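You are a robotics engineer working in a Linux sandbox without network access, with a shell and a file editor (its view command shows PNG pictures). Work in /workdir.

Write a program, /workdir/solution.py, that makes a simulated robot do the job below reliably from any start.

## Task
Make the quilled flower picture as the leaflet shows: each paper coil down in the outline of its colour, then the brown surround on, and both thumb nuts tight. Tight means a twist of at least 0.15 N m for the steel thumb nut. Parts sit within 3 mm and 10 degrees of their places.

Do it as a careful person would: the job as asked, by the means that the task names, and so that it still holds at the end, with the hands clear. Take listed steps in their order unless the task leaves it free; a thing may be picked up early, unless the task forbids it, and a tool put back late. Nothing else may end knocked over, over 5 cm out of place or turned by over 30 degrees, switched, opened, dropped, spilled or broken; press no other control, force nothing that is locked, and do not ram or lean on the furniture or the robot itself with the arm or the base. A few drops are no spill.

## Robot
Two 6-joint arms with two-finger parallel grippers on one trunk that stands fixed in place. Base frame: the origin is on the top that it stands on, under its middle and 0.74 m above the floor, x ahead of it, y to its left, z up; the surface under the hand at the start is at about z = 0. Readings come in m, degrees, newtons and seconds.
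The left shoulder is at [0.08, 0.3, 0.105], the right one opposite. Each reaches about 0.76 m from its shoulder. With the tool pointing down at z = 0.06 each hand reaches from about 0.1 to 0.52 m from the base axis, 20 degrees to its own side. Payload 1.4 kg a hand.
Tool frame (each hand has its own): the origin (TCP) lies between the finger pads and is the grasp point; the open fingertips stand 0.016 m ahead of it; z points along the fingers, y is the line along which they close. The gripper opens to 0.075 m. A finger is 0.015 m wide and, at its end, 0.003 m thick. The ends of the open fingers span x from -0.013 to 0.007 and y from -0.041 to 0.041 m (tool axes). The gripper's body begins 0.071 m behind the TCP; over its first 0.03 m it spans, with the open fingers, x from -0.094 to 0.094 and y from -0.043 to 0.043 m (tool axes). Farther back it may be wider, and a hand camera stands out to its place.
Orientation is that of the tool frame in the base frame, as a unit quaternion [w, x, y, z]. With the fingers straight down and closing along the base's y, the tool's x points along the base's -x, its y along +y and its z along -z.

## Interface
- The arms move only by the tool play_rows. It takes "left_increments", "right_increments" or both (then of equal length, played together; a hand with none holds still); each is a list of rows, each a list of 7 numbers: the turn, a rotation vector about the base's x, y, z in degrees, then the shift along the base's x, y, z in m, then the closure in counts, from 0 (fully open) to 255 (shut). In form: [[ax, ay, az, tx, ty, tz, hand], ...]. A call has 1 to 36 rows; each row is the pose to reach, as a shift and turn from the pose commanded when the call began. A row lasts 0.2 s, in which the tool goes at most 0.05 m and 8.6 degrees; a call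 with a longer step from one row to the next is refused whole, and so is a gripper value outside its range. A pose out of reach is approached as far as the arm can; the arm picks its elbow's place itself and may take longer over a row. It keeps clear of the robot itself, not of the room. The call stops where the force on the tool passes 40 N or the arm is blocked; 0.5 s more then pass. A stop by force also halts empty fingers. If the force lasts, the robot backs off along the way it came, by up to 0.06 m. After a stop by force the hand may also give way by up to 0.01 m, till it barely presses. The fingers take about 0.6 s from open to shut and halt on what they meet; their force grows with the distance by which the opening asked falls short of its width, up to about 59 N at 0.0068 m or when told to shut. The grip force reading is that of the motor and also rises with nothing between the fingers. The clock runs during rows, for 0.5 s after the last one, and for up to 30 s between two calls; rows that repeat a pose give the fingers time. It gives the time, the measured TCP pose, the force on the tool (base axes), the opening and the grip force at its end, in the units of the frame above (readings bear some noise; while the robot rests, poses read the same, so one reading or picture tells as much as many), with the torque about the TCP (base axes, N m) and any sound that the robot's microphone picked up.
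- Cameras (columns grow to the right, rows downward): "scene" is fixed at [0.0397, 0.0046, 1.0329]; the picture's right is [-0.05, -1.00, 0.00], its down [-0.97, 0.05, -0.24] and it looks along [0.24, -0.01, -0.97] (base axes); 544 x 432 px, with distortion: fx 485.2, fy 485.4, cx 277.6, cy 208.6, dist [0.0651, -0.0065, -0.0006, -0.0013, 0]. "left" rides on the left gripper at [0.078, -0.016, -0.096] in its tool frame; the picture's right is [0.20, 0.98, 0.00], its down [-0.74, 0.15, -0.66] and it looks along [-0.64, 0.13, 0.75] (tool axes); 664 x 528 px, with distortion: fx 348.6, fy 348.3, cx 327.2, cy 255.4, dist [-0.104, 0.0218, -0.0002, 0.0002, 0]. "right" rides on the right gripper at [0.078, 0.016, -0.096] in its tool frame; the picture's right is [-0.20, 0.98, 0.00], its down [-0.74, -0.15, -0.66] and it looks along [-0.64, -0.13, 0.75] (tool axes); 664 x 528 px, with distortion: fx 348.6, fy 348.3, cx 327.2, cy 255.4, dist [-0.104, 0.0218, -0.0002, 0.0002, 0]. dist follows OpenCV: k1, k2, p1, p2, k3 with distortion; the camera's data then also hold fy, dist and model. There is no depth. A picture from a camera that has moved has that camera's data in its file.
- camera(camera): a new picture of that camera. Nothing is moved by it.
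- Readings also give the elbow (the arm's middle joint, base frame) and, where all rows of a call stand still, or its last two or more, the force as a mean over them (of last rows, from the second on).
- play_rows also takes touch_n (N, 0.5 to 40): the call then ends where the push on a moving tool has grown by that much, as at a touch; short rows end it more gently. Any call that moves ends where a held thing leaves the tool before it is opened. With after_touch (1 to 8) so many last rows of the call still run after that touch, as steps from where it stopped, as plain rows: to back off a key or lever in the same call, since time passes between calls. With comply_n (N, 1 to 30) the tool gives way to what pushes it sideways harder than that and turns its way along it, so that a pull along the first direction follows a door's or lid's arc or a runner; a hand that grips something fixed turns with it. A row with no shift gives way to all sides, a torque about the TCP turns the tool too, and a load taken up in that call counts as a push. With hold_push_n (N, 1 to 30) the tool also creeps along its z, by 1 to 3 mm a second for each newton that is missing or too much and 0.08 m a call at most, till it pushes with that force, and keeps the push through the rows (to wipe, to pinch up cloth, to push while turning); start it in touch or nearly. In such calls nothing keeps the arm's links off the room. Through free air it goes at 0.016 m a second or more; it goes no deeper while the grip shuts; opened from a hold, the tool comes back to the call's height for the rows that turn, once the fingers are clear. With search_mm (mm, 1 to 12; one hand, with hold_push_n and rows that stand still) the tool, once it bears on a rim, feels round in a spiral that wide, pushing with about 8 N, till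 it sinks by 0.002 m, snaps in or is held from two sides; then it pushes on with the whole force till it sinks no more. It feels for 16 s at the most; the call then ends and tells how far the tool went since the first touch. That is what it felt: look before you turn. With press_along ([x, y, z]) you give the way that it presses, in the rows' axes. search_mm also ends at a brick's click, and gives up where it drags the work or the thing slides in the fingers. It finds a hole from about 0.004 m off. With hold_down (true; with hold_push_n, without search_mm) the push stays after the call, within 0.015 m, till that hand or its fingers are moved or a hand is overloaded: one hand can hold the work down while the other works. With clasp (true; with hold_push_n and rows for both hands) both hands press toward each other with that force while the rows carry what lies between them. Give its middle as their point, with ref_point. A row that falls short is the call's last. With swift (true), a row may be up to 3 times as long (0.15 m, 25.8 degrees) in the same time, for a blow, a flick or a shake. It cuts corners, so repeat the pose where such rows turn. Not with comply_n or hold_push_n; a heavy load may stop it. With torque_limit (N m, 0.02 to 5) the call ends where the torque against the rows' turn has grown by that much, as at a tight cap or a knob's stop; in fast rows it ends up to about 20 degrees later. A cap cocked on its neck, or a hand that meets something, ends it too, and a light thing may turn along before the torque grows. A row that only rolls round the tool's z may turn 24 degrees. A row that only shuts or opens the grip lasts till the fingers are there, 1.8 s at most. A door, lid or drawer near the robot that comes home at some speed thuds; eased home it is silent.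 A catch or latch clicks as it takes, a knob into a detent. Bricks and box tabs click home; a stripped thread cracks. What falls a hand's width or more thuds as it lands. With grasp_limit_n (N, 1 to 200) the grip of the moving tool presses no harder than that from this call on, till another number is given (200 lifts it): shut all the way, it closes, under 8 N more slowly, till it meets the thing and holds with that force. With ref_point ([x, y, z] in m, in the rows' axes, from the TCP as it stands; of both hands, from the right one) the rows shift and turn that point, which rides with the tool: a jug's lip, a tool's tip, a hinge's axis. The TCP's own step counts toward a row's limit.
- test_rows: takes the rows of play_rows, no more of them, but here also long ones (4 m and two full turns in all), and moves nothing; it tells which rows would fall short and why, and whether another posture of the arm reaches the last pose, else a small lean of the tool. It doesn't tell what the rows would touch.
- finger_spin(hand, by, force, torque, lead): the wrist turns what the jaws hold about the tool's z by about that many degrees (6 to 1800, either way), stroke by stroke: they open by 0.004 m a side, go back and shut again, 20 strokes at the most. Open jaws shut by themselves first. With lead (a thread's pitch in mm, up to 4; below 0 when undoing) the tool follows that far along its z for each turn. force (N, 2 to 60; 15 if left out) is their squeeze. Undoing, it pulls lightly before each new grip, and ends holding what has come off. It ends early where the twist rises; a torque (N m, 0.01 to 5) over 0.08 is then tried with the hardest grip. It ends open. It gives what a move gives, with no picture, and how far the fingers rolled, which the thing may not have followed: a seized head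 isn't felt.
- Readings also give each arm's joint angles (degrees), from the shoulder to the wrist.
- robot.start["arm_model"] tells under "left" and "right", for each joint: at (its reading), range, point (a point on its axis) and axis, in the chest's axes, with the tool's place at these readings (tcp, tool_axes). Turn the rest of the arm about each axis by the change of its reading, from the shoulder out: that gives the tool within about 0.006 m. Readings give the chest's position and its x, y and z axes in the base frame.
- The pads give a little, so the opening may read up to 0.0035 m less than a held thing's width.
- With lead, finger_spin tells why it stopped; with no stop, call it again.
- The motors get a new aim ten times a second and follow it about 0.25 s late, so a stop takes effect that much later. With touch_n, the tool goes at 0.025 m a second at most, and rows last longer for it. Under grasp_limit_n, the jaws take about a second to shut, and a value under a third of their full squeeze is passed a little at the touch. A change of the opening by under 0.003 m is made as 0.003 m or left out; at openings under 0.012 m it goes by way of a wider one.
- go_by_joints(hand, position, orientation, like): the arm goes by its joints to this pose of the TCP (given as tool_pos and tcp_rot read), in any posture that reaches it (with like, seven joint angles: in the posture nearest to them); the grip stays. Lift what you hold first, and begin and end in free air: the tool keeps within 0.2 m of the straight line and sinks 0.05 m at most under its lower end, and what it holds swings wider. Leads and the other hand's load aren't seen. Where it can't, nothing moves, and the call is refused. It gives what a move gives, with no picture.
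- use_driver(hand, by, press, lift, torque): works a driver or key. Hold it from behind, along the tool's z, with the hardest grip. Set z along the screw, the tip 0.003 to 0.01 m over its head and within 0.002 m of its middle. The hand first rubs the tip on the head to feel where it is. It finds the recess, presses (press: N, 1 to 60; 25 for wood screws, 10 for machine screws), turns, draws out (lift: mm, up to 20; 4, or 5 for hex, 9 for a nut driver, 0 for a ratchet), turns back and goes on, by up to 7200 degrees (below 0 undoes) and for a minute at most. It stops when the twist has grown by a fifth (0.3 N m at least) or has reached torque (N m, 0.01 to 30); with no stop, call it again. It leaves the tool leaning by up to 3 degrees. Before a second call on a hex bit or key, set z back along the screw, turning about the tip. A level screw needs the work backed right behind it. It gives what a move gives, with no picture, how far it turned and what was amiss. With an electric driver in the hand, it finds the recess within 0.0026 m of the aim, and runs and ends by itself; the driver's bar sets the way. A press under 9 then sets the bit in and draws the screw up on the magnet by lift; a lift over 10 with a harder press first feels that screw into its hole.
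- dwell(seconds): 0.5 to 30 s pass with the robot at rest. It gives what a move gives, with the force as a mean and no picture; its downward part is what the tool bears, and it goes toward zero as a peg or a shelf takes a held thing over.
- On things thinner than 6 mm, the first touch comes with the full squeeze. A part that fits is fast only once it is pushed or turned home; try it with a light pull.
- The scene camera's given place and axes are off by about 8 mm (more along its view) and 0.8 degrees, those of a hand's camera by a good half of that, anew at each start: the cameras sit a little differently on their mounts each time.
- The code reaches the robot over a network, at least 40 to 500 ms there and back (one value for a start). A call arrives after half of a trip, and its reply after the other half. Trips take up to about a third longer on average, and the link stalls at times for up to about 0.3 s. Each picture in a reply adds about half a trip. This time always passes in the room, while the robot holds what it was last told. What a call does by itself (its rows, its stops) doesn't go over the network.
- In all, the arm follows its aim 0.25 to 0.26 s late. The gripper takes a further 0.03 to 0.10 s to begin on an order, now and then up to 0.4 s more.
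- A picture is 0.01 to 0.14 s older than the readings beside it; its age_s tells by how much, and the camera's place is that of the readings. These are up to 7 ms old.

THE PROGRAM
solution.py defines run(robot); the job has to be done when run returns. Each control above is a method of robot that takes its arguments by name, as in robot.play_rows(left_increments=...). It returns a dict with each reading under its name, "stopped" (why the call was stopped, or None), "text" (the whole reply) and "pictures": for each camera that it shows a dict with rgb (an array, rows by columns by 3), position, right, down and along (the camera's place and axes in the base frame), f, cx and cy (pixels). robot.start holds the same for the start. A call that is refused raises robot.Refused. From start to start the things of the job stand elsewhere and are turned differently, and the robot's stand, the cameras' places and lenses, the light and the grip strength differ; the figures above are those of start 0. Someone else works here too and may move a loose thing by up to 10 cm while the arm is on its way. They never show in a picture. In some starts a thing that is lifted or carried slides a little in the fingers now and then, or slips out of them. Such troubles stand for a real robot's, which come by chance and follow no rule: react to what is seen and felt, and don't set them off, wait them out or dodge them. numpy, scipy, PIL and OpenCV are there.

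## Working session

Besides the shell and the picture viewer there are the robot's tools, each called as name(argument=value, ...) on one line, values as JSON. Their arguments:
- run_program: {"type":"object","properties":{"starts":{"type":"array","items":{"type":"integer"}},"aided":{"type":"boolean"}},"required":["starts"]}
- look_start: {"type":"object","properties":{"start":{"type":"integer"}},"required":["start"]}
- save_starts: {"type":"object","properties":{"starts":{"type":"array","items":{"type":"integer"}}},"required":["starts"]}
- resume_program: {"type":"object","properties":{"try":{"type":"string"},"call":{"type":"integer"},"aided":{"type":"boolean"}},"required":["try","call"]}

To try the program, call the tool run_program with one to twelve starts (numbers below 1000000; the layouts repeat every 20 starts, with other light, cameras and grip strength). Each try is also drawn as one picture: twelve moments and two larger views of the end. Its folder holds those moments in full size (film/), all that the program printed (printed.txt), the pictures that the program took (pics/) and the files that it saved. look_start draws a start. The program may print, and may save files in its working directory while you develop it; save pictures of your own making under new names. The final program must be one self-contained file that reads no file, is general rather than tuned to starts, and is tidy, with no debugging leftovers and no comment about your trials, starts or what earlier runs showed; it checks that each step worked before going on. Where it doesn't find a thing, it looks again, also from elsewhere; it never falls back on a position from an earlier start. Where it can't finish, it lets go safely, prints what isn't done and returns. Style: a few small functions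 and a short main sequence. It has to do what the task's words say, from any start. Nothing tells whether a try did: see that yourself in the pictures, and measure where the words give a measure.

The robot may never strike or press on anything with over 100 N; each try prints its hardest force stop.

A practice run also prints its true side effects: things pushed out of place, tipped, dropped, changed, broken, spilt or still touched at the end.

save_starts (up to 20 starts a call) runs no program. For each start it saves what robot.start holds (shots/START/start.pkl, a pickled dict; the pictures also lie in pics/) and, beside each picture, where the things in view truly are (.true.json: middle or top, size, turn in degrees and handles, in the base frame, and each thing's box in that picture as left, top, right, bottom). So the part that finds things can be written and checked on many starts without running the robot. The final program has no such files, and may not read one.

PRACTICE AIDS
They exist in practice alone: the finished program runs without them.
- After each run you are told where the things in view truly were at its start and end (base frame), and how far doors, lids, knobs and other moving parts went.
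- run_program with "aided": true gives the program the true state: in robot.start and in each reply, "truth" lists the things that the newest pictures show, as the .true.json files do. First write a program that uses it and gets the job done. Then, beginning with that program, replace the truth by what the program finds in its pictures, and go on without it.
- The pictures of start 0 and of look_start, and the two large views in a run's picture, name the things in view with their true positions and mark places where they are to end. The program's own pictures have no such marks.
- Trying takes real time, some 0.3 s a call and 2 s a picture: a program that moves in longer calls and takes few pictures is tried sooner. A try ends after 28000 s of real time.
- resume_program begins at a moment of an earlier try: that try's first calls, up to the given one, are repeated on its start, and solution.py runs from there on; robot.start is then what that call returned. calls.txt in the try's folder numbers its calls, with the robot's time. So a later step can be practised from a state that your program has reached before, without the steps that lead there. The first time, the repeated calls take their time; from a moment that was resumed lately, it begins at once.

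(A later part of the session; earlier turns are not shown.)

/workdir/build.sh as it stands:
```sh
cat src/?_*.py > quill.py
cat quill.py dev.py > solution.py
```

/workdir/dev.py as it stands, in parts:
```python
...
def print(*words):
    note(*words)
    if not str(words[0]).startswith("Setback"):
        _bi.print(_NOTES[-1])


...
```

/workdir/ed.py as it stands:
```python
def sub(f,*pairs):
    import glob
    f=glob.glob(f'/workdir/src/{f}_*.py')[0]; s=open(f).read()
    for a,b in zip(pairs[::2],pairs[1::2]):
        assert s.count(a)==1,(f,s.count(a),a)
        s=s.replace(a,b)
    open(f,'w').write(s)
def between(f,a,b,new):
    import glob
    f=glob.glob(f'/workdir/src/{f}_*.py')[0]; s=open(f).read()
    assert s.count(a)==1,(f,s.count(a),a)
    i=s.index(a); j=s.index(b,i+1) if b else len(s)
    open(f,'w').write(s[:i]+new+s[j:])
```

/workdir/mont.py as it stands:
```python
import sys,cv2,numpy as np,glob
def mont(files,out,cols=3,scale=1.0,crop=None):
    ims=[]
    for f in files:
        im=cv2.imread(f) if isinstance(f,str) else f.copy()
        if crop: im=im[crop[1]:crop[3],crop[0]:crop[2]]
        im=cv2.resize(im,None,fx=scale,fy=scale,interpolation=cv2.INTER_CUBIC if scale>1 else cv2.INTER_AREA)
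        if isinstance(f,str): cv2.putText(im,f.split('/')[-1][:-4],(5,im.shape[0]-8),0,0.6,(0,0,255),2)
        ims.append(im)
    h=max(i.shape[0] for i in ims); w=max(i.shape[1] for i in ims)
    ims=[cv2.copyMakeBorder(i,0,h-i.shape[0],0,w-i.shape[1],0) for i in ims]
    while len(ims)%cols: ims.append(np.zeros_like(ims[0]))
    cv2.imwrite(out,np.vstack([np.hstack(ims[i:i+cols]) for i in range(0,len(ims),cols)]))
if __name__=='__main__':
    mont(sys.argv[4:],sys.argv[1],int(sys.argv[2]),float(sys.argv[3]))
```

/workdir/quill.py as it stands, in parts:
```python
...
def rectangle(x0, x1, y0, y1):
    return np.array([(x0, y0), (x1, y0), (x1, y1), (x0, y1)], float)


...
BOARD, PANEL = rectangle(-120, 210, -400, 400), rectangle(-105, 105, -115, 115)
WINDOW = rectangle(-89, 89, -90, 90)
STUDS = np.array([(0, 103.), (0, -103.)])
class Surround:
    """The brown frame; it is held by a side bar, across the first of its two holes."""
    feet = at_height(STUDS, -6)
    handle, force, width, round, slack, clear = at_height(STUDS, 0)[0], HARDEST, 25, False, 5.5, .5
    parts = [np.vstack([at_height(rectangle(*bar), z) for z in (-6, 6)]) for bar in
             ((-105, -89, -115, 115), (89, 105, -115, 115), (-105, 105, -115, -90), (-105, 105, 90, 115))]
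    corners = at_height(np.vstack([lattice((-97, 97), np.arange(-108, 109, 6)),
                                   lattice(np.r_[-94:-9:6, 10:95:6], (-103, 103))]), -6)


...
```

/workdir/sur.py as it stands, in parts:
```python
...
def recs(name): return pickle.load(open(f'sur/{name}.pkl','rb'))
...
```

```bash
cd /workdir; cat src/e_bench.py src/f_plan.py
```

```text
# ---------------------------------------------------------------- the bench

LEAFLET_FOOT, LEAFLET_WIDTH, LEAFLET_SLOPE = 230, 420, 2.0
WORK_AREA = np.array([(-260, -540), (330, 430)])
SEARCH_SPOTS = [(0, 0)] + [(x, y) for y in (-130, -280, -420, 130, 300) for x in (-110, 40, 170)]
COUNTS = Counter([place.colour for place in FLOWER + NUTS] + ["brown"])


def first_sight(robot):
    """The readings, a scene picture and the camera's true pose; draws the hands back if they hide the flower."""
    reply = robot.dwell(seconds=.5)
    for _ in range(4):
        view = View(robot.camera(camera="scene")["pictures"]["scene"])
        camera = find_flower(view)
        if camera is not None:
            return reply, view, camera
        back = [[0, 0, 0, -.02 * row, 0, 0, 0] for row in (1, 2, 3, 3)]
        reply = robot.play_rows(left_increments=back, right_increments=back)
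    raise Setback("the flower is not in sight")


class Bench:
    """All that is known of the room: the arms, the loose things and what is already in its place."""

    def __init__(self, robot, tried):
        self.robot, self.things, self.placed, self.tried = robot, [], {}, tried
        self.panel, self.tint = pose(), np.zeros(2)
        reply, view, self.camera = first_sight(robot)
        base = self.camera @ inv(view.pose)
        self.base = about(Z, yaw_of(base)) @ pose(-np.r_[inv(base)[:2, 3], 0])
        self.arms = [Arm(robot, side, self.base) for side in ("left", "right")]
        for arm in self.arms:
            arm.take_readings(reply)
        self.map_fixtures(-450, 450)

    def map_fixtures(self, leaflet_right, leaflet_left):
        self.fixed = ground = Ground()
        ground.add(BOARD, BOARD_TOP)
        ground.add(PANEL, PANEL_TOP)
        for part in rectangle(-114, 114, -20, 20), rectangle(-20, 20, -124, 124):
            ground.add(part, 25)
        for place in FLOWER:
            ground.add(rim_of(place, 3, 0), RIM_TOP)
        for stud in STUDS:
            ground.add(stud + 3.5 * COMPASS, STUD_TOP)
        for y in RACK[1, 3] + np.array([-75, 75]):
            ground.add(rectangle(-105, 105, y - 6, y + 6), BATTEN_TOP)
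        for x in range(0, 134, 4):
            ground.add(rectangle(LEAFLET_FOOT + x, 440, leaflet_right, leaflet_left), 8 + LEAFLET_SLOPE * x)
        ground.add(self.base[:2, 3] + 60 * COMPASS, 400)
        for arm in self.arms:
            ground.add(arm.root[:2, 3] + 48 * COMPASS, 400)
            ground.add(carried(arm.root, at_height(rectangle(-44, 44, -110, 110), 0)), 60)
        ground.add(rectangle(-600, 600, -950, -620), 600)
        ground.add(rectangle(440, 600, -950, 950), 600)
        ground.add(rectangle(-200, 600, 435, 950), 125)

    def ground(self, without=None, margin=0):
        ground = Ground()
        ground.map[:] = self.fixed.map
        for thing in self.things + list(self.placed.values()):
            for part in [] if thing is without else thing.shape.parts:
                part = carried(thing.pose, part)
                ground.add(part, part[:, 2].max(), margin and margin + 2 * thing.rough)
        return ground

    def park(self, arm):
        """Folds an arm out to its side, as far as there is room."""
        if not arm.parked:
            tools = arm.root @ about(Z, arm.outward * np.arange(75, -1, -15)) @ pose((180, 0, 50)) @ DOWN
            ground = self.ground()
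            free = ground.clearance(tools, hand(FULL_OPENING)) > 0
            arm.travel(tools[free.argmax() if free.any() else -1], ground)
            arm.parked = True

    def take(self, arm=None):
        """Parks all arms but this one."""
        for other in self.arms:
            if other is not arm:
                self.park(other)
        return arm

    @property
    def landmarks(self):
        marks = PANEL_MARKS.copy()
        marks[:, :3] = carried(self.panel, marks[:, :3])
        return np.vstack([GRID_MARKS, marks])

    def look(self, arm):
        """A picture that updates the hand's pose and that of the panel, which has some play in its holder."""
        view, ground = arm.picture(), self.ground()
        arm.locate_camera(view, self.landmarks, ground)
        fit = track_thing(view, in_sight(PANEL_MARKS, view, ground, 220), self.panel,
                          spread((.5, .5, 0), (0, 0, .3)), 2, view.log[..., 2], 3)
        if fit.found.sum() > 50 and fit.found.mean() > .6:
            self.panel = fit.pose
        return view

    def scene(self):
        view = View(self.robot.camera(camera="scene")["pictures"]["scene"], self.tint)
        view.pose = self.camera
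        for arm in self.arms:
            joints = np.array(links(arm.root, arm.joints))[:, :3, 3]
            for i, radius in (2, 55), (3, 55), (4, 95):
                view.cover(view.hidden, joints[i:i + 2], radius * view.scale(joints[i]))
            view.cover(view.hidden, carried(arm.tool, hand(FULL_OPENING)), 3)
        camera = find_flower(view)
        if camera is not None:
            note("  flower", view.on_level(view.project(HOME[None, :3, 3], camera), HOME[2, 3])[0, :2])
        if camera is not None and norm(view.on_level(view.project(HOME[None, :3, 3], camera), HOME[2, 3])[0, :2]) > 12:
            raise Lost("the board has moved")
        return view

    def board_tint(self, view):
        """A camera's colour cast, from the bare board in its picture."""
        points = at_height(lattice(np.arange(-80, 200, 12.5), np.arange(-387, 150, 12.5)), BOARD_TOP)
        points = points[view.sees(points) & ~self.ground().hides(points, view.pose[:3, 3])]
        return np.median(sample(view.chroma, view.project(points)), 0) - BOARD_CHROMA if len(points) > 20 else 0

    def measure_room(self):
        """Fixes the scene camera's pose and colour cast, and finds where the leaflet stands."""
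        self.take()
        view = self.scene()
        self.camera = view.pose = track(view.log[..., 2], lambda T, points: view.project(points, T),
                                        in_sight(self.landmarks, view, self.ground(), 2000), view.pose,
                                        spread(15, 1.5), 6).pose
        self.tint = self.tint + self.board_tint(view)
        view, ys = self.scene(), np.arange(-500, 500, 2.)
        sheet = np.array([[(LEAFLET_FOOT + 6 + z / LEAFLET_SLOPE, y, z) for y in ys] for z in range(0, 90, 3)])
        pixels = view.project(sheet)
        white = (norm(sample(view.chroma, pixels), axis=-1) < .15) & (sample(view.grey, pixels) > 4.8)
        middle = ys[np.convolve(np.minimum(white.mean(0), .15), np.ones(LEAFLET_WIDTH // 2), "same").argmax()]
        self.map_fixtures(middle - LEAFLET_WIDTH / 2 - 12, middle + LEAFLET_WIDTH / 2 + 12)
        self.survey(view, SHAPES)

    def go_see(self, spot, distance, yaw=0.0, arms=None, opening=FULL_OPENING):
        """Points a hand at a spot, turned by about yaw from straight out; gives the arm that does it."""
        choices, ground, options = lattice(yaw + np.arange(-90, 91, 15), np.arange(0, 46, 5)), self.ground(), []
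        for arm in arms or self.arms:
            out = spot - arm.root[:3, 3]
            tools = (pose(spot, np.degrees(np.arctan2(out[1], out[0])) * Z) @ about(Y, -choices[:, 1])
                     @ about(Z, choices[:, 0]) @ DOWN @ pose((-10, 0, -distance)))
            costs = effort(arm, tools, ground, FULL_OPENING) + np.abs(choices - (yaw, 0)) @ (.2, .6) + 8 * arm.parked
            options.append((costs.min(), arm, tools[costs.argmin()]))
        cost, arm, tool = min(options, key=lambda option: option[0])
        if cost == np.inf:
            raise Setback("that spot can't be looked at")
        self.take(arm).travel(tool, ground, opening)
        return arm

    def calibrate(self, arm):
        """Looks at the flower from several sides until the hand knows its fingers and its place."""
        fingers = places = 0
        for yaw, distance, opening in ((0, 150, 75), (60, 130, 45), (-60, 110, 30), (30, 170, 60), (-30, 120, 50)):
            self.go_see(np.array([-10, 0, PANEL_TOP]), distance, yaw, [arm], opening)
            view = arm.picture()
            fingers += arm.measure_mount(view)
            camera = None if places else find_flower(view)
            if places or camera is not None:
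                start = None if places else camera @ inv(arm.mount)
                located = arm.locate_camera(view, self.landmarks, self.ground(), start)
                arm.tint = arm.tint + located * self.board_tint(view)
                places += located
            if fingers >= 2 and places >= 3:
                break
        return fingers > 0 and places > 0

    # ---- loose things

    def occupied(self, view, place):
        """Whether a close picture shows a coil that hides part of its outline's rim."""
        rim = view.project(carried(self.panel, rim_of(place, 2.2, RIM_TOP)))
        hidden = sample(view.coloured(place.colour), rim).mean()
        return view.scale(place.pose[:3, 3]) > 1.4 and view.sees(place.pose[None, :3, 3], 30).all() and hidden > .1

    def painted(self, view, colour):
        """A mask of the panel's own patches of a colour, and of coils that are in place."""
        mask = np.zeros_like(view.hidden)
        for place in FLOWER:
            if place.colour == colour and not self.occupied(view, place):
                view.cover(mask, np.vstack([rim_of(place, 1.5, z) for z in (PANEL_TOP, RIM_TOP)]), 1)
        for thing in self.placed.values():
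            view.cover(mask, thing.corners, 2)
        for stem in STEMS if colour == "green" else []:
            view.cover(mask, at_height(np.array(stem), PANEL_TOP), 1 + 2 * view.scale(np.zeros(3)))
        return mask

    def in_work_area(self, spot):
        inside = (WORK_AREA[0] < spot[:2]).all() and (spot[:2] < WORK_AREA[1]).all()
        return inside and spot[2] < (62 if spot[0] < LEAFLET_FOOT else 15)

    def coil_blobs(self, view, colour, scale):
        """Blobs of a colour that may be a loose coil, with their places, and a mask of what can't be told."""
        unknown = self.painted(view, colour) | view.hidden
        found = []
        for blob in blobs(view.coloured(colour) & ~unknown, 1 + 3.5 * scale):
            spot = self.fixed.hit(view, blob.mean(0), 10)
            size = len(blob) / view.scale(spot) ** 2 / (SHAPES[colour].length * SHAPES[colour].width)
            vivid = np.percentile(sample(view.vividness, blob), 85) > 1.3 * HUES[colour][2]
            if self.in_work_area(spot) and .25 < size < 4 and vivid:
                found.append((blob, spot))
        unknown[[0, -1]] = unknown[:, [0, -1]] = 1
        return found, unknown

    def loose(self, colour):
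        return [thing for thing in self.things if thing.colour == colour]

    def sightings(self, view, colour):
        """Poses of the loose things of a colour that a picture shows, the clearest first."""
        if colour == "brown":
            return [T for T in [find_surround(view)] if T is not None]
        if colour == "steel":
            frames = [HOME] + [thing.pose for thing in self.loose("brown")]
            holes = carried(np.array(frames), SURROUND.feet).reshape(-1, 3)
            spots = nut_faces(view, self.fixed, np.r_[WORK_AREA.mean(0), 30], np.ptp(WORK_AREA, axis=0) / 2)
            return [pose(spot) for spot in spots if self.in_work_area(spot) and norm((holes - spot)[:, :2], axis=1).min() > 9]
        found, unknown = self.coil_blobs(view, colour, view.scale(view.on_level(view.middle, 25)[0]))
        fits = [fit_coil(view, SHAPES[colour], blob, unknown, self.fixed) for blob, _ in found]
        return [T for _, T in sorted(fits, key=lambda fit: fit[0])]

    def survey(self, view, colours):
        """Adds what a picture newly shows; things that are out of sight are kept."""
        for colour in colours:
            count, known = COUNTS[colour] - sum(place.colour == colour for place in self.placed), self.loose(colour)
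            seen = [next((thing for thing in known if apart(thing.pose, T) < 14), Thing(colour, T))
                    for T in (self.sightings(view, colour) if count else [])]
            self.things = [thing for thing in self.things if thing not in known] + list(dict.fromkeys(seen + known))[:count]

    def fit_near(self, view, thing):
        """The pose of a thing that lies about where it was, or None."""
        was, ground = thing.pose, self.ground(thing)
        if thing.shape is SURROUND:
            return fit_surround(view, ground, was)
        if thing.shape is NUT:
            return fit_nut(view, ground, was)
        for place in FLOWER:
            if place.colour == thing.colour and apart(place.pose, was) < 12:
                T = fit_place(view, thing.shape, self.panel @ place.pose)[0]
                if T is not None:
                    return T
        found, unknown = self.coil_blobs(view, thing.colour, view.scale(was[:3, 3]))
        close = [blob for blob, spot in found if apart(pose(spot), was) < 30]
        return fit_coil(view, thing.shape, max(close, key=len), unknown, ground, was[:3, 2])[1] if close else None

    def observe(self, arm, thing):
        """Takes a close look at a thing; it is forgotten if it isn't about where it was."""
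        T = self.fit_near(self.look(arm), thing)
        if T is None:
            self.things.remove(thing)
            raise Setback(f"the {thing.colour} part is not where it was")
        thing.pose, thing.rough = T, False

    def find(self, colour, home):
        """The loose thing of a colour nearest to home; looks again with the arms away, and with the hands."""
        if len(self.loose(colour)) < COUNTS[colour] - sum(place.colour == colour for place in self.placed):
            self.take()
        self.survey(self.scene(), [other for other in SHAPES if other != "brown" or colour == "brown"])
        for spot in at_height(np.array(SEARCH_SPOTS), BOARD_TOP):
            if not self.loose(colour):
                self.survey(self.look(self.go_see(spot, 170)), [colour])
        if not self.loose(colour):
            raise Setback(f"no {colour} part is in sight")
        return min(self.loose(colour), key=lambda thing: apart(thing.pose, home))

    def inspect(self, place):
        """Looks, if need be from several sides, what is in a place; tells whether it sits as it should."""
        found = None
        for yaw in 0, 45, -45:
            view = self.look(self.go_see(place.pose[:3, 3], 55, yaw))
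            T, sits = fit_place(view, place.shape, self.panel @ place.pose)
            note("inspect", place.colour, sits, None if T is None else gap(self.panel @ place.pose, T)[:3], None if T is None else slant(T))
            if T is not None:
                found = T
            elif found is None and place.shape is not NUT and self.occupied(view, place):
                found = raised(place.pose, place.shape.depth)
            if sits:
                break
        self.placed.pop(place, None)
        if found is not None:
            self.things = [thing for thing in self.things if thing.colour != place.colour or apart(thing.pose, found) > 16]
            if sits:
                self.placed[place] = Thing(place.colour, self.panel @ place.pose, rough=False)
            else:
                self.things.insert(0, Thing(place.colour, found))
        return sits


# ---------------------------------------------------------------- planning grasps

PLAY, HOVER, RUN_UP, ROLL, AWKWARD = 12, 13, 22, (40, -32), 60
Grasps = namedtuple("Grasps", "tools width costs rolls")
Move = namedtuple("Move", "cost arm tool width release final")


def effort(arm, tools, ground, opening):
    """How awkward tool poses are for an arm; infinite where it can't reach or the hand would hit something."""
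    costs = np.full(tools.shape[:-2], np.inf)
    likely = joints_for(inv(arm.root) @ tools)[1] > -12
    likely[likely] = ground.clearance(tools[likely], hand(opening)) > .5
    if likely.any():
        room = arm.solve(tools[likely])[2]
        costs[likely] = np.where(room > 2.5, np.maximum(0, 12 - room), np.inf)
    for end in arm.dead_ends:
        costs += 100 * near(tools, end, 35, 25)
    return costs + np.maximum(0, 250 - norm((tools - arm.neighbour)[..., :2, 3], axis=-1))


def picking_effort(arm, tools, ground, opening):
    """The effort of grasps together with the way to them."""
    return effort(arm, np.array([tools, tools @ pose(-RUN_UP * Z)]), ground, opening).max(0)


def on_side(thing):
    return 50 <= slant(thing.pose) < 130


def grasps(thing, turn, tilts, floor):
    """Tool poses, in the thing's frame, that pinch it with level jaws, floor mm above its lowest point.

    At turn 0 the jaws close across a flat thing, or on the faces of one that lies on its side.
    A positive tilt lowers the camera."""
    across = thing.pose[:3, 2 if on_side(thing) else 1]
    headings = np.degrees(np.arctan2(across[1], across[0])) + turn + np.array([-90, 90])
    if thing.shape.round and not on_side(thing):
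        headings = np.arange(0, 360, 20)
    choices = lattice(headings, tilts)
    tools = about(Z, choices[:, 0]) @ DOWN @ about(Y, -choices[:, 1]) @ pose((1, 0, 5 - TIP))
    spans = tools[:, :3, 1] @ (thing.corners - thing.pose[:3, 3]).T
    touching = [np.exp(side - side.max(1, keepdims=True)) for side in (spans, -spans)]
    places = sum(weights @ thing.corners / weights.sum(1, keepdims=True) for weights in touching) / 2
    places[:, 2] = thing.corners[:, 2].min() + floor - carried(tools, finger(1, 0))[..., 2].min(1)
    return Grasps(inv(thing.pose) @ pose(places) @ tools, np.ptp(spans, axis=1).max(), .2 * np.abs(choices[:, 1]),
                  np.zeros(len(tools)))


def carrying_grasps(thing):
    """All grasps that will do to move a thing somewhere else."""
    turns = {0: 0} if thing.shape.round and not on_side(thing) else {0: 0, 90: 8, 14: 12, -14: 12, 78: 14, 102: 14,
                                                                    66: 20, 114: 20}
    sets = [(grasps(thing, turn, range(-30, 41, 10), floor), cost + floor)
            for turn, cost in turns.items() for floor in (3, 7, 11)]
    return [found._replace(costs=found.costs + cost) for found, cost in sets]


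def useful_grasps(thing):
    """The grasps that bring a thing on: into its place if it is upright, else a quarter roll toward that."""
    if thing.upright:
        found = grasps(thing, 0, (-10, 0, 10, 20), thing.shape.floor)
        return found._replace(costs=3 * found.costs)
    found = grasps(thing, 90, ROLL, 3)
    rolls = np.resize([ROLL[0] - ROLL[1], ROLL[1] - ROLL[0]], len(found.tools))
    after = slant(thing.pose @ found.tools @ about(Y, rolls) @ inv(found.tools))
    return found._replace(costs=np.where(after < slant(thing.pose) - 40, 8 * (rolls < 0), np.inf), rolls=rolls)


def ending_efforts(bench, arm, thing, found, goals):
    """For each grasp and goal, the effort of letting the thing go there."""
    if not thing.upright:
        return np.zeros((len(found.tools), 1))
    tools = goals @ found.tools[:, None]
    costs = effort(arm, raised(tools, np.reshape((0, thing.shape.depth + HOVER), (2, 1, 1))), bench.ground(thing),
                   found.width + 7)
    return costs.max(0) + .03 * np.abs(arm.solve(tools)[1][..., 5])


def free_spots(bench, ground):
    """Level places with room round them, those near both arms first."""
    spots = at_height(lattice(np.arange(-230, 190, 15), np.arange(-330, 200, 15)), 0)
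    spots[:, 2] = ground.height(spots)
    inner, outer = (ground.height(spots[:, None] + at_height(np.vstack([r * COMPASS for r in radii]), 0)) - spots[:, 2:]
                    for radii in ((8, 16, 24), (32, 42)))
    spots = spots[(np.abs(inner).max(1) == 0) & (outer.max(1) <= 12) & (spots[:, 2] <= PANEL_TOP)]
    spots = spots[np.argsort(norm(spots - carried(bench.base, np.array([(260, 0, 0)])), axis=1))]
    chosen = []
    for spot in spots:
        if len(chosen) < 30 and all(norm(spot - other) > 35 for other in chosen):
            chosen.append(spot)
    return np.array(chosen)


def best_set_down(bench, arm, thing, grasp, width, roll, goals):
    """Where and how to put a thing down, rolled in the hand, so that the step after is easy: cost and pose."""
    ground = bench.ground(thing, 2)
    spots, yaws = free_spots(bench, ground), about(Z, np.arange(0, 360, 30))

    def laid(angle):
        T = thing.pose @ grasp @ about(Y, angle) @ inv(grasp)
        T[:3, 3] = 0
        return (pose(spots)[:, None] @ yaws @ resting(thing.shape, T, .5)).reshape(-1, 4, 4)

    releases, rests = laid(roll), laid(90 * np.sign(roll))
    costs = effort(arm, releases @ grasp, ground, width + PLAY)
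    costs += np.repeat(.15 * np.arange(len(spots)) + 4 * (spots[:, 2] == 0), len(yaws))
    usable = np.argsort(costs)[:min(200, np.isfinite(costs).sum())]
    if not len(usable):
        return np.inf, None
    then = Thing(thing.colour, rests[usable[0]])
    found, outlook = useful_grasps(then), np.full(len(usable), 60.)
    for other in bench.arms:
        ends = found.costs + ending_efforts(bench, other, then, found, goals).min(1)
        best = np.argsort(ends, kind="stable")[:6]
        starts = picking_effort(other, rests[usable, None] @ found.tools[best], ground, found.width + PLAY + 4)
        outlook = np.minimum(outlook, (1.5 * starts + ends[best]).min(1) + 2 * (other is not arm))
    costs = costs[usable] + outlook
    return costs.min(), releases[usable[costs.argmin()]]


def ranked_picks(bench, thing, sets):
    """The grasps that some arm can take, the easiest first."""
    ground, picks = bench.ground(thing, 2), []
    for arm in bench.arms:
        for found in sets:
            tools = thing.pose @ found.tools
            way = np.minimum(.1 * np.abs(gap(arm.tool, tools)).sum(1), 8) + 3 * arm.parked
            costs = found.costs + way + picking_effort(arm, tools, ground, found.width + PLAY)
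            picks += [(costs[i], arm, found, i) for i in np.flatnonzero(costs < np.inf)]
    return sorted(picks, key=lambda pick: pick[0])


def plan(bench, thing, goal):
    """The best next move: straight to a goal if possible, else a roll, else a carry to a better spot."""
    goals = goal @ about(Z, thing.shape.twists)
    useful, moves = useful_grasps(thing), []
    level = abs((slant(thing.pose) + 45) % 90 - 45) < 8
    picks = [pick for pick in ranked_picks(bench, thing, [useful]) if level and pick[0] < AWKWARD]
    if thing.upright:
        ends = {arm: ending_efforts(bench, arm, thing, useful, goals) for arm in bench.arms}
        moves = [Move(cost + ends[arm][i].min(), arm, thing.pose @ useful.tools[i], useful.width,
                      goals[ends[arm][i].argmin()], True) for cost, arm, _, i in picks]
        picks = []
    for _ in range(2):
        for cost, arm, found, i in picks[:4]:
            more, release = best_set_down(bench, arm, thing, found.tools[i], found.width, found.rolls[i], goals)
            moves.append(Move(cost + more + 40, arm, thing.pose @ found.tools[i], found.width, release, False))
        best = min(moves, key=lambda move: move.cost, default=None)
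        if best and best.cost < np.inf:
            return best
        picks = ranked_picks(bench, thing, carrying_grasps(thing))
    raise Setback(f"the {thing.colour} part can't be grasped")
```

```bash
cd /workdir; cat src/g_acts.py; cat dev.py; cat sur.py t63.py
```

```text
# ---------------------------------------------------------------- carrying parts

def approach(bench, thing, goal):
    """Looks at a thing from above, plans the next move, and checks from just over the thing where it lies."""
    for _ in range(2):
        bench.observe(bench.go_see(thing.pose[:3, 3], 60), thing)
        move = plan(bench, thing, goal)
        arm, opening = bench.take(move.arm), move.width + PLAY
        depth = thing.corners[:, 2].max() + 4 - carried(move.tool, finger(1, opening))[:, 2].min()
        arm.travel(move.tool @ pose(depth / move.tool[2, 2] * Z), bench.ground(), opening)
        fit = fit_again(bench.look(arm), thing.shape, thing.pose, bench.ground(thing))
        note("  close", fit.score, gap(thing.pose, fit.pose))
        if fit.score > .8 * thing.shape.clear:
            shift, thing.pose = pose((fit.pose - thing.pose)[:3, 3]), fit.pose
            return move._replace(tool=shift @ move.tool)
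    return move


def pick(bench, arm, thing, tool, width):
    """Grips a thing, and looks while it is held down, as its height is known then."""
    arm.glide(tool, 6)
    if not near(arm.tool, tool, 1, 1):
        arm.glide(tool)
    thing.rough = True
    touch = raised(arm.tool, -2)
    arm.grip(thing.shape.force, width)
    arm.press(touch)
    before = arm.tool
    bench.look(arm)
    note("  gripped", gap(tool, arm.tool)[:3], gap(before, arm.tool)[:3])
    arm.load, thing.held = thing, inv(arm.tool) @ thing.pose


def square(thing):
    """Allows for the jaws, which centre an upright thing and set it square to them."""
    handle = thing.held @ pose(thing.shape.handle)
    roll = np.degrees(np.arctan(handle[1, 2] / handle[2, 2]))
    thing.held = nudge(handle, (0, -handle[1, 3], 0, roll, 0, 0)) @ pose(-thing.shape.handle)


def release(arm, play):
    """Opens the hand by a little and rises."""
    arm.load = None
    arm.open_to(arm.opening + play if arm.opening > 5 else FULL_OPENING / 2)
    arm.rise()


def lay_down(bench, thing, T):
    """Notes that a thing was let go at a pose and has tipped onto its nearest side."""
    fall = unit(np.cross(Z, T[:3, 2])) * (90 * round(slant(T) / 90) - slant(T))
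    T = nudge(T, np.r_[0, 0, 0, fall])
    thing.pose, thing.rough = raised(T, -bench.ground(thing).clearance(T, thing.shape.corners)), True


def let_go(bench):
    """After a setback: lowers what a hand still holds onto what lies under it, and opens the hand."""
    for arm in bench.arms:
        thing, arm.load = arm.load, None
        if thing is not None:
            points = np.vstack([carried(thing.held, thing.shape.corners), hand(arm.opening + 8)])
            drop = max(bench.ground(thing).clearance(arm.tool, points), 0)
            lay_down(bench, thing, arm.tool @ thing.held)
            if arm.opening > 5:
                arm.press(raised(arm.tool, -drop))
        if arm.closure == SHUT:
            release(arm, 8)


def set_down(bench, arm, goal):
    if goal is None:
        raise Setback("there is no room to put a part down")
    thing = arm.load
    tool = goal @ inv(thing.held)
    arm.travel(raised(tool, 10), bench.ground(thing))
    thing.pose = arm.tool @ thing.held
    bench.look(arm)
    arm.press(tool)
    lay_down(bench, thing, arm.tool @ thing.held)
    release(arm, PLAY + 1)


def in_hand(bench, arm):
    """Looks how the load lies between the fingers and tells whether that is as before.

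    A picture can't tell its depth, and only a clear pitch counts."""
    thing, was = arm.load, arm.load.held
    thing.pose = arm.tool @ thing.held
    view = bench.look(arm)
    view.pose = arm.mount
    if thing.shape is SURROUND:
        fit = fit_bar(view, thing.held)
    else:
        view.hidden[:] = 0
        twist = 20 if thing.shape.round else 4
        fit = track_face(view, thing.shape, thing.held, spread((1.5, .7, 0), (0, 0, twist)), 5)
        starts = nudge(thing.held, np.outer([0] if fit.score > .75 else [0, 14, -14, 28, -28], np.r_[0, 0, 0, Y]))
        pitched = best_fit(track_face(view, thing.shape, start, spread((3, 1, 0), (1, 10, twist)), 8) for start in starts)
        note("  in hand", fit.score, gap(thing.held, fit.pose)[[0, 1, 5]], "pitched", pitched.score, gap(fit.pose, pitched.pose)[[0, 1, 3, 4]], arm.opening)
        if pitched.score > fit.score + .04 and not near(fit.pose, pitched.pose, 1.5, 3.5):
            fit = pitched
    if fit.score > .7 * thing.shape.clear:
        thing.held = fit.pose
    thing.pose = arm.tool @ thing.held
    return fit.score > .8 and near(thing.held, was, 3, 2)


def carry_to(bench, arm, move, goal, feet):
    """Moves the load to a pose on the panel, looks, and gives how far these of its points are off."""
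    thing = arm.load

    def due():
        T = bench.panel @ goal
        return T @ about(Z, thing.shape.round * (yaw_of(thing.pose) - yaw_of(T)))

    move(due() @ inv(thing.held))
    in_hand(bench, arm)
    off = carried(thing.pose, feet) - carried(due(), feet)
    note("   off", goal[2, 3], off[0], off[len(off) // 2], arm.reply[arm.side + "_ft_force"])
    return off


def lower_into(bench, arm, above, below, feet):
    """Lines the load up and lowers it; tells whether it went in."""
    for tolerance in .6, .8, 1, np.inf:
        if norm(carry_to(bench, arm, arm.glide, above, feet)[:, :2], axis=1).max() < tolerance:
            break
    off = carry_to(bench, arm, arm.press, below, feet)
    return max(*off[:, 2], *norm(off[:, :2], axis=1)) < arm.load.shape.slack


def seat(bench, arm, goal):
    """Puts the load into its place and tells whether it went in; where it catches, the touch tells its depth."""
    thing = arm.load
    feet, mouth = thing.shape.feet, goal[2, 3] - thing.shape.height / 2 + thing.shape.depth
    square(thing)
    arm.travel(raised(goal, thing.shape.depth + HOVER) @ inv(thing.held), bench.ground(thing))
    in_hand(bench, arm)
    for _ in range(5):
        if lower_into(bench, arm, raised(goal, thing.shape.depth + 2.5), goal, feet):
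            release(arm, 8)
            return True
        error = mouth - .4 - carried(thing.pose, feet)[:, 2].max()
        note("  caught", error)
        thing.held = inv(arm.tool) @ raised(thing.pose, np.clip(error, -4, 4))
    return False


def bring(bench, place):
    """Gets a loose coil or nut into its place, over as many moves as that takes; if it catches, grasps it anew."""
    thing = bench.find(place.colour, place.pose)
    for _ in range(6):
        _, arm, tool, width, goal, final = approach(bench, thing, place.pose)
        note(thing.colour, arm.side, "final" if final else "relay", thing.pose[:3, 3], round(slant(thing.pose)), "tilt", round(180 - slant(tool)))
        pick(bench, arm, thing, tool, width)
        if final:
            bench.tried.add(place)
            if seat(bench, arm, goal):
                return
            note("Setback: keeps catching")
            goal = best_set_down(bench, arm, thing, inv(thing.held), width, 0, goal[None])[1]
        set_down(bench, arm, goal)


def fill(bench, place):
    """Sees to it that a part sits in its place; tells whether one does."""
    if place in bench.tried and bench.inspect(place):
        return True
    bring(bench, place)
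    return bench.inspect(place)


# ---------------------------------------------------------------- the surround

def surround_grasp(bench, surround):
    """The easiest grasp across a hole: the arm, the surround turned so that it is the first hole, grasp and home."""
    ground, options = bench.ground(surround), []
    for turn, heading, tilt, end in lattice((0, 180), (0, 180), (-10, 0, 10, 20), (0, 180)):
        start, home = surround.pose @ about(Z, turn), HOME @ about(Z, end)
        grasp = (pose(SURROUND.handle + (abs(tilt) / 10 - 3) * Z, heading * Z) @ DOWN @ about(Y, -tilt)
                 @ pose(-TIP * Z))
        tools = np.array([raised(T, height) @ grasp for T in (start, home) for height in (0, 45)])
        cost = .3 * abs(tilt) + norm(gap(start, home)[3:])
        options += [(cost + effort(arm, tools, ground, SURROUND.width + 8).sum(), arm, start, grasp, home)
                    for arm in bench.arms]
    cost, *best = min(options, key=lambda option: option[0])
    if cost == np.inf:
        raise Setback("the surround can't be grasped")
    return best


def take_surround(bench, surround):
    """Grips the surround; gives the arm and the pose where it belongs."""
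    arm, surround.pose, grasp, home = surround_grasp(bench, surround)
    note(arm.side, gap(DOWN, grasp))
    bench.take(arm).travel(raised(surround.pose, 20) @ grasp, bench.ground(), SURROUND.width + 14)
    if fit_bar(bench.look(arm), surround.pose).score < .4:
        bench.things.remove(surround)
        raise Setback("the surround is not where it was")
    pick(bench, arm, surround, surround.pose @ grasp, SURROUND.width)
    square(surround)
    return arm, home


def hung(first, second):
    """The shift and tilt that lift the surround's two holes by these heights."""
    return pose((first + second) / 2 * Z, np.degrees((first - second) / np.ptp(STUDS[:, 1])) * X)


def fly(arm, *stations):
    """Carries the surround over these poses, so high that it clears the studs even if it sags."""
    tools = [pose((*T[:2, 3], HOME[2, 3]), yaw_of(T) * Z) @ hung(40, 62) @ inv(arm.load.held) for T in stations]
    arm.follow([raised(arm.tool, (tools[0] - arm.tool)[2, 3]), *tools], 12)


def thread_surround(bench, arm, home):
    """Lowers the hole in the hand over its stud, then the other hole, then both over the studs' shoulders."""
    def threaded(above, below, feet, shifts):
        return any(lower_into(bench, arm, shift @ home @ above, shift @ home @ below, feet) for shift in shifts)

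    stud, feet = home @ pose(SURROUND.handle), SURROUND.feet
    slides = pose(at_height([(0, 0), (0, 0), (1.2, 0), (-1.2, 0), (0, 1), (0, -1), (2.2, 0), (-2.2, 0)], 0))
    swings = stud @ about(Z, [0, 0, .4, -.4, .8, -.8]) @ inv(stud)
    for station in arm.load.pose, home:
        fly(arm, station)
        if not in_hand(bench, arm):
            raise Setback("the surround has slid in the fingers")
    arm.glide(home @ hung(31, 38) @ inv(arm.load.held))
    if not (threaded(hung(27, 34), hung(17, 28), feet[:1], slides)
            and threaded(hung(17, 27.5), hung(15, 15), feet[1:], swings)):
        raise Setback("the surround keeps catching")
    if threaded(hung(14.5, 14.5), hung(3, 3), feet, slides[:6]):
        arm.press(bench.panel @ home @ hung(-1, -1) @ inv(arm.load.held))
    arm.load.pose = bench.panel @ home
    release(arm, 9)


def put_back(arm, home):
    """Lays the surround on its rack, to be grasped anew."""
    rack = RACK @ about(Z, yaw_of(home))
    fly(arm, arm.tool @ arm.load.held, rack)
    arm.follow([rack @ hung(*heights) @ inv(arm.load.held) for heights in ((18, 24), (3, 3))], (12, 4))
    arm.load.pose = rack
    release(arm, 9)


def surround_sits(bench, surround):
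    bench.observe(bench.go_see(surround.pose[:3, 3], 150), surround)
    return any(near(surround.pose, bench.panel @ HOME @ about(Z, end), 2.5, 1.5) for end in (0, 180))


def lay_surround(bench):
    surround = bench.find("brown", HOME)
    if surround_sits(bench, surround):
        return True
    arm, home = take_surround(bench, surround)
    try:
        thread_surround(bench, arm, home)
    except Setback:
        arm.grip(SURROUND.force, SURROUND.width)
        put_back(arm, home)
        raise
    return surround_sits(bench, surround)


# ---------------------------------------------------------------- the nuts

TWIST, STROKES = .25, 24


def stroke(arm, nut):
    """Upright tool poses that turn a nut clockwise over the wrist's range and lean on it a little."""
    out = nut[:3, 3] - arm.root[:3, 3]
    yaws = np.degrees(np.arctan2(out[1], out[0])) + np.linspace(80, -80, 23)
    return pose(nut[:3, 3] - 4 * Z, np.outer(yaws, Z)) @ DOWN @ pose((1, 0, -TIP))


def tighten(bench, place):
    """Turns a nut in strokes until it is down on the surround and has twice held against the twist."""
    ground, opening, stops = bench.ground(bench.placed[place]), NUT.width + 8, 0
    arm = bench.take(min(bench.arms, key=lambda arm: effort(arm, stroke(arm, place.pose), ground, opening).max()))
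    arm.travel(raised(stroke(arm, place.pose)[0], 15), ground, opening)
    nut = place.pose
    for _ in range(STROKES):
        seen = fit_place(bench.look(arm), NUT, bench.panel @ place.pose)[0]
        nut = nut if seen is None else seen
        tools = stroke(arm, nut)
        if not near(arm.tool, tools[0], 1.5, 5):
            arm.glide(tools[0], 5)
        arm.grip(NUT.force, NUT.width)
        stops = 0 if arm.play(arm.solve(tools[1:])[0], torque_limit=TWIST) else stops + 1
        note("  turned", nut[2, 3], stops, gap(tools[-1], arm.tool)[[0, 1, 2, 5]], arm.reply[arm.side + "_ft_force"], arm.reply[arm.side + "_ft_torque"][2])
        if stops >= 2 and nut[2, 3] < SURROUND_TOP + NUT.height / 2 + 2.5:
            release(arm, 9)
            return True
        arm.open_to(opening)
        arm.follow(tools[np.abs(gap(tools, arm.tool)[:, 5]).argmin()::-1], 8)
        arm.adjust_trim()
    arm.rise()
    return False


def fasten(bench, place):
    return fill(bench, place) and tighten(bench, place)


# ---------------------------------------------------------------- the job

def persist(bench, step, *arguments, tries=6):
    """Repeats a step until it tells that it has worked."""
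    for _ in range(tries):
        try:
            let_go(bench)
            if step(bench, *arguments):
                return True
        except Setback as setback:
            print("Setback:", setback)
    return False


def get_ready(bench):
    bench.measure_room()
    return all(bench.calibrate(arm) for arm in bench.arms)


def withdraw(bench):
    bench.take()
    return True


def missing_coils(bench):
    """Checks each coil, puts it right if need be, and names those that are not in place."""
    return [f"a {place.colour} coil" for place in FLOWER if not persist(bench, fill, place, tries=3)]


def make_picture(bench):
    """Does the steps in the leaflet's order and gives what is left undone."""
    if not persist(bench, get_ready, tries=3):
        return ["everything, as the hands can't find their bearings"]
    for place in FLOWER:
        persist(bench, fill, place)
    missing = missing_coils(bench)
    if missing:
        return missing + ["the surround", "the nuts"]
    if not persist(bench, lay_surround):
        return ["the surround", "the nuts"]
    loose = ["a nut" for place in NUTS if not persist(bench, fasten, place)]
    return missing_coils(bench) + loose


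def run(robot):
    undone, tried = ["everything"], set()
    for _ in range(3):
        try:
            bench = Bench(robot, tried)
            undone = make_picture(bench)
            persist(bench, withdraw)
        except (Setback, Lost) as trouble:
            print("Setback:", trouble)
        if not undone:
            break
    print(f"Not done: {', '.join(undone)}." if undone else "The picture is finished.")


# ======== development wrapper
import pickle as _pickle, time as _time, traceback as _tb, builtins as _bi, zlib as _zlib, base64 as _b64, io as _io
_run = run
STATE = None


class _Proxy:
    def __init__(self, robot):
        self.shown = 0
        self._r, self.start, self.Refused = robot, robot.start, robot.Refused
        self.log = [("start", {}, self._strip(robot.start))]

    def _strip(self, r):
        r = dict(r)
        if r.get("pictures"):
            r["pictures"] = {k: {a: b for a, b in p.items() if a != "rgb"} for k, p in r["pictures"].items()}
        return r

    def __getattr__(self, name):
        def call(**kw):
            try:
                r = getattr(self._r, name)(**kw)
            except self.Refused as e:
                self.log.append((name, kw, str(e)))
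                raise
            self.log.append((name, kw, self._strip(r)))
            return r
        return call


_NOTES = []


def note(*words):
    _NOTES.append(" ".join([f"[{len(_P.log) - 1}]"] + [str(np.round(w, 1) if isinstance(w, np.ndarray) else round(float(w), 2) if isinstance(w, (float, np.floating)) else w) for w in words]))
    if str(words[0]).startswith("Setback") and _P.shown < 8:
        _P.shown += 1
        _bi.print(_NOTES[-1][:110])


def print(*words):
    note(*words)
    if not str(words[0]).startswith("Setback"):
        _bi.print(_NOTES[-1])


def _plain(o):
    if isinstance(o, Place):
        return ("#", (FLOWER + NUTS).index(o))
    if isinstance(o, dict):
        return {_plain(k): _plain(v) for k, v in o.items()}
    if isinstance(o, set):
        return {_plain(k) for k in o}
    if isinstance(o, (Bench, Arm, Thing, Ground)):
        return ("@", type(o).__name__, {k: _plain(v) for k, v in vars(o).items() if k not in ("robot", "shape", "reply")})
    return [_plain(v) for v in o] if isinstance(o, list) else o


def _live(o, robot):
    if isinstance(o, tuple) and len(o) == 2 and isinstance(o[0], str) and o[0] == "#":
        return (FLOWER + NUTS)[o[1]]
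    if isinstance(o, dict):
        return {_live(k, robot): _live(v, robot) for k, v in o.items()}
    if isinstance(o, set):
        return {_live(k, robot) for k in o}
    if isinstance(o, tuple) and len(o) == 3 and isinstance(o[0], str) and o[0] == "@":
        x = object.__new__(globals()[o[1]])
        vars(x).update({k: _live(v, robot) for k, v in o[2].items()}, robot=robot, reply=robot.start)
        if o[1] == "Thing":
            x.shape = SHAPES[x.colour]
        return x
    return [_live(v, robot) for v in o] if isinstance(o, list) else o


def checkpoint(bench):
    if type(_P._r).__name__ != "Replay":
        open(f"ckpt_{len(_P.log) - 1}.txt", "w").write(_b64.b64encode(_zlib.compress(_pickle.dumps(_plain(bench)))).decode())


def restored(robot):
    return _live(_pickle.loads(_zlib.decompress(_b64.b64decode(STATE))), robot)


def _checked(f):
    def g(bench, *a):
        checkpoint(bench)
        return f(bench, *a)
    return g


bring, lay_surround, tighten = _checked(bring), _checked(lay_surround), _checked(tighten)


def run(robot):
    global _P
    np.set_printoptions(suppress=True, linewidth=200)
    _P = _Proxy(robot)
    t0 = _time.process_time()
    try:
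        _run(_P) if STATE is None else resume(restored(_P))
    except Exception:
        _bi.print(_tb.format_exc())
    finally:
        print("cpu", round(_time.process_time() - t0), "robot time", [r["time"] for _, _, r in _P.log if isinstance(r, dict) and "time" in r][-1])
        if type(robot).__name__ != "Replay":
            _pickle.dump(_P.log, open("log.pkl", "wb"))
            open("notes.txt", "w").write("\n".join(_NOTES) + "\n")
import pickle,glob,cv2,numpy as np,sys,importlib
import quill as m
from mont import mont
np.set_printoptions(suppress=True,linewidth=200,precision=1)
def recs(name): return pickle.load(open(f'sur/{name}.pkl','rb'))
def view_of(r):
    v=m.View(dict(r['pic'],rgb=cv2.imread(r['file'])[...,::-1]),r['tint'])
    v.pose=r['cam']; v.hidden=np.unpackbits(r['hidden'])[:v.grey.size].reshape(v.grey.shape)
    return v
def draw(v,T,im=None,col=(0,255,0)):
    im=np.ascontiguousarray(v.rgb[...,::-1].astype(np.uint8)) if im is None else im
    for poly in m.PANEL,m.WINDOW:
        for z in (6,):
            p=m.edge(m.closed(m.at_height(poly,z)),m.STEP,4)[:,0]
            for q in v.project(m.carried(T,p)): cv2.circle(im,(int(q[0]*8),int(q[1]*8)),6,col,-1,cv2.LINE_AA,3)
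    return im
# collect surround views (in hand and lying) with truth
from replay import *
import io,contextlib,os
def collect(folder):
    m=load(folder+'/solution.py'); r=Replay(folder); out=[]; state={}
    ol=m.Bench.look
    def look(bench,arm):
        v=ol(bench,arm); state.update(bench=bench,arm=arm); return v
    m.Bench.look=look
    ob=m.fit_bar; osu=m.fit_surround
    def rec(kind,view,was,res):
        arm,bench=state['arm'],state['bench']
        t={x['name']:x for x in r.entries[r.i][2].get('truth',[])}
        out.append(dict(folder=folder,i=r.i,kind=kind,file=r.files[r.i],pic=r.entries[r.i][2]['pictures'][arm.side],tint=np.array(arm.tint),cam=view.pose.copy(),was=was.copy(),res=res,tool=arm.tool,mount=arm.mount.copy(),opening=arm.opening,side=arm.side,panel=bench.panel.copy(),truth=t.get('picture surround'),tpanel=[x for x in r.entries[0][2]['truth'] if x['name']=='picture panel'][0],hidden=np.packbits(view.hidden)))
    def fb(view,was):
        f=ob(view,was); rec('held' if state['arm'].load is not None else 'bar',view,was,f.pose); return f
    def fs(view,ground,was):
        T=osu(view,ground,was); rec('lying',view,was,T); return T
    m.fit_bar=fb; m.fit_surround=fs
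    class Stop(BaseException): pass
    def stop(*a): raise Done()
    m.fasten=stop
    try:
        with contextlib.redirect_stdout(io.StringIO()): m.run(r)
    except Done: pass
    pickle.dump(out,open('sur/'+os.path.basename(folder)+'.pkl','wb')); print(folder,len(out))
os.makedirs('sur',exist_ok=True)
for f in sys.argv[1:]: collect(f)
```

```bash
cd /workdir; cp -r src src_v6; python - <<'E'
from ed import *
sub('a','WINDOW = rectangle(-89, 89, -90, 90)','WINDOW = rectangle(-89, 89, -91, 91)','HARDEST, 25, False','HARDEST, 24, False','(-105, 105, -115, -90), (-105, 105, 90, 115)','(-105, 105, -115, -91), (-105, 105, 91, 115)')
E
sh build.sh; ls sur; python - <<'E'
from sur import *
R=recs(sorted(glob.glob('sur/*.pkl'))[-1][4:-4])
for r in R[:40]:
    t=r['truth']
    print(r['i'],r['kind'],r['side'],round(r['opening'],1),t and {k:v for k,v in t.items() if k not in('name','box','size','handles')})
print(R[0]['truth'],R[0]['tpanel'])
E
```

```text
015_start3.pkl
015_start5.pkl
017_start12.pkl
017_start8.pkl
019_start10.pkl
019_start11.pkl
019_start14.pkl
019_start15.pkl
019_start16.pkl
019_start17.pkl
019_start18.pkl
019_start19.pkl
019_start2.pkl
019_start7.pkl
019_start9.pkl
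373 lying left 75.0 {'centre': [0.285, 0.35, 0.03], 'yaw': -90.0, 'tilt': 0, 'foot_top_z': [0.024, 0.036]}
375 bar left 41.0 {'centre': [0.285, 0.35, 0.03], 'yaw': -90.0, 'tilt': 0, 'foot_top_z': [0.024, 0.036]}
382 held left 23.2 {'centre': [0.287, 0.352, 0.081], 'yaw': -90.0, 'tilt': 5, 'foot_top_z': [0.064, 0.097]}
385 held left 23.2 {'centre': [0.285, 0.088, 0.08], 'yaw': -90.0, 'tilt': 5, 'foot_top_z': [0.064, 0.097]}
388 held left 23.2 {'centre': [0.287, 0.087, 0.06], 'yaw': -90.0, 'tilt': 1, 'foot_top_z': [0.052, 0.068]}
390 held left 23.2 {'centre': [0.287, 0.086, 0.06], 'yaw': -90.0, 'tilt': 1, 'foot_top_z': [0.051, 0.069]}
392 held left 23.2 {'centre': [0.287, 0.086, 0.06], 'yaw': -90.0, 'tilt': 1, 'foot_top_z': [0.051, 0.069]}
394 held left 23.2 {'centre': [0.287, 0.086, 0.06], 'yaw': -90.0, 'tilt': 1, 'foot_top_z': [0.051, 0.068]}
396 held left 23.5 {'centre': [0.287, 0.086, 0.061], 'yaw': -90.0, 'tilt': 3, 'foot_top_z': [0.047, 0.076]}
398 held left 23.2 {'centre': [0.287, 0.085, 0.06], 'yaw': -89.0, 'tilt': 3, 'foot_top_z': [0.046, 0.075]}
400 held left 23.2 {'centre': [0.288, 0.085, 0.06], 'yaw': -89.0, 'tilt': 4, 'foot_top_z': [0.046, 0.075]}
402 held left 23.2 {'centre': [0.287, 0.084, 0.054], 'yaw': -89.0, 'tilt': 4, 'foot_top_z': [0.038, 0.071]}
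404 held left 23.2 {'centre': [0.287, 0.084, 0.054], 'yaw': -89.0, 'tilt': 4, 'foot_top_z': [0.037, 0.071]}
406 held left 23.2 {'centre': [0.287, 0.084, 0.054], 'yaw': -89.0, 'tilt': 4, 'foot_top_z': [0.037, 0.071]}
408 held left 23.2 {'centre': [0.287, 0.084, 0.054], 'yaw': -89.0, 'tilt': 4, 'foot_top_z': [0.037, 0.071]}
410 held left 23.2 {'centre': [0.287, 0.084, 0.054], 'yaw': -89.0, 'tilt': 4, 'foot_top_z': [0.037, 0.071]}
412 held left 23.5 {'centre': [0.287, 0.084, 0.054], 'yaw': -89.0, 'tilt': 4, 'foot_top_z': [0.036, 0.071]}
414 held left 23.5 {'centre': [0.287, 0.084, 0.053], 'yaw': -89.0, 'tilt': 4, 'foot_top_z': [0.036, 0.071]}
416 held left 23.5 {'centre': [0.287, 0.084, 0.053], 'yaw': -89.0, 'tilt': 4, 'foot_top_z': [0.036, 0.071]}
418 held left 23.5 {'centre': [0.287, 0.084, 0.053], 'yaw': -89.0, 'tilt': 4, 'foot_top_z': [0.036, 0.071]}
420 held left 23.5 {'centre': [0.287, 0.084, 0.053], 'yaw': -89.0, 'tilt': 4, 'foot_top_z': [0.035, 0.071]}
422 held left 23.8 {'centre': [0.287, 0.084, 0.052], 'yaw': -89.0, 'tilt': 5, 'foot_top_z': [0.033, 0.071]}
424 held left 23.8 {'centre': [0.287, 0.084, 0.052], 'yaw': -89.0, 'tilt': 5, 'foot_top_z': [0.033, 0.071]}
426 held left 23.8 {'centre': [0.287, 0.084, 0.053], 'yaw': -89.0, 'tilt': 5, 'foot_top_z': [0.033, 0.072]}
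428 held left 23.8 {'centre': [0.287, 0.084, 0.052], 'yaw': -89.0, 'tilt': 5, 'foot_top_z': [0.033, 0.071]}
430 held left 23.8 {'centre': [0.288, 0.084, 0.053], 'yaw': -89.0, 'tilt': 5, 'foot_top_z': [0.035, 0.071]}
432 held left 23.5 {'centre': [0.287, 0.084, 0.052], 'yaw': -88.0, 'tilt': 5, 'foot_top_z': [0.033, 0.071]}
434 held left 23.5 {'centre': [0.287, 0.084, 0.052], 'yaw': -88.0, 'tilt': 5, 'foot_top_z': [0.033, 0.072]}
436 held left 23.5 {'centre': [0.288, 0.084, 0.053], 'yaw': -88.0, 'tilt': 5, 'foot_top_z': [0.034, 0.072]}
438 held left 23.5 {'centre': [0.289, 0.084, 0.053], 'yaw': -88.0, 'tilt': 5, 'foot_top_z': [0.035, 0.071]}
440 held left 23.5 {'centre': [0.289, 0.084, 0.053], 'yaw': -88.0, 'tilt': 5, 'foot_top_z': [0.035, 0.071]}
442 held left 23.8 {'centre': [0.288, 0.084, 0.052], 'yaw': -88.0, 'tilt': 5, 'foot_top_z': [0.033, 0.071]}
444 held left 23.8 {'centre': [0.288, 0.084, 0.052], 'yaw': -88.0, 'tilt': 5, 'foot_top_z': [0.034, 0.071]}
446 held left 23.8 {'centre': [0.289, 0.084, 0.053], 'yaw': -88.0, 'tilt': 4, 'foot_top_z': [0.035, 0.07]}
448 held left 23.8 {'centre': [0.289, 0.084, 0.053], 'yaw': -88.0, 'tilt': 4, 'foot_top_z': [0.035, 0.07]}
450 held left 23.5 {'centre': [0.289, 0.084, 0.053], 'yaw': -88.0, 'tilt': 4, 'foot_top_z': [0.036, 0.07]}
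452 held left 23.5 {'centre': [0.288, 0.084, 0.052], 'yaw': -88.0, 'tilt': 5, 'foot_top_z': [0.031, 0.072]}
454 held left 23.5 {'centre': [0.289, 0.084, 0.053], 'yaw': -88.0, 'tilt': 6, 'foot_top_z': [0.032, 0.073]}
456 held left 23.5 {'centre': [0.289, 0.084, 0.053], 'yaw': -88.0, 'tilt': 6, 'foot_top_z': [0.032, 0.074]}
458 held left 23.5 {'centre': [0.289, 0.084, 0.053], 'yaw': -88.0, 'tilt': 6, 'foot_top_z': [0.032, 0.074]}
{'name': 'picture surround', 'centre': [0.285, 0.35, 0.03], 'size': [0.23, 0.21, 0.012], 'yaw': -90.0, 'tilt': 0, 'foot_top_z': [0.024, 0.036]} {'name': 'picture panel', 'centre': [0.285, 0.085, 0.034], 'size': [0.23, 0.21, 0.036], 'yaw': -90.0, 'tilt': 0, 'foot_top_z': [0.016, 0.052]}
```

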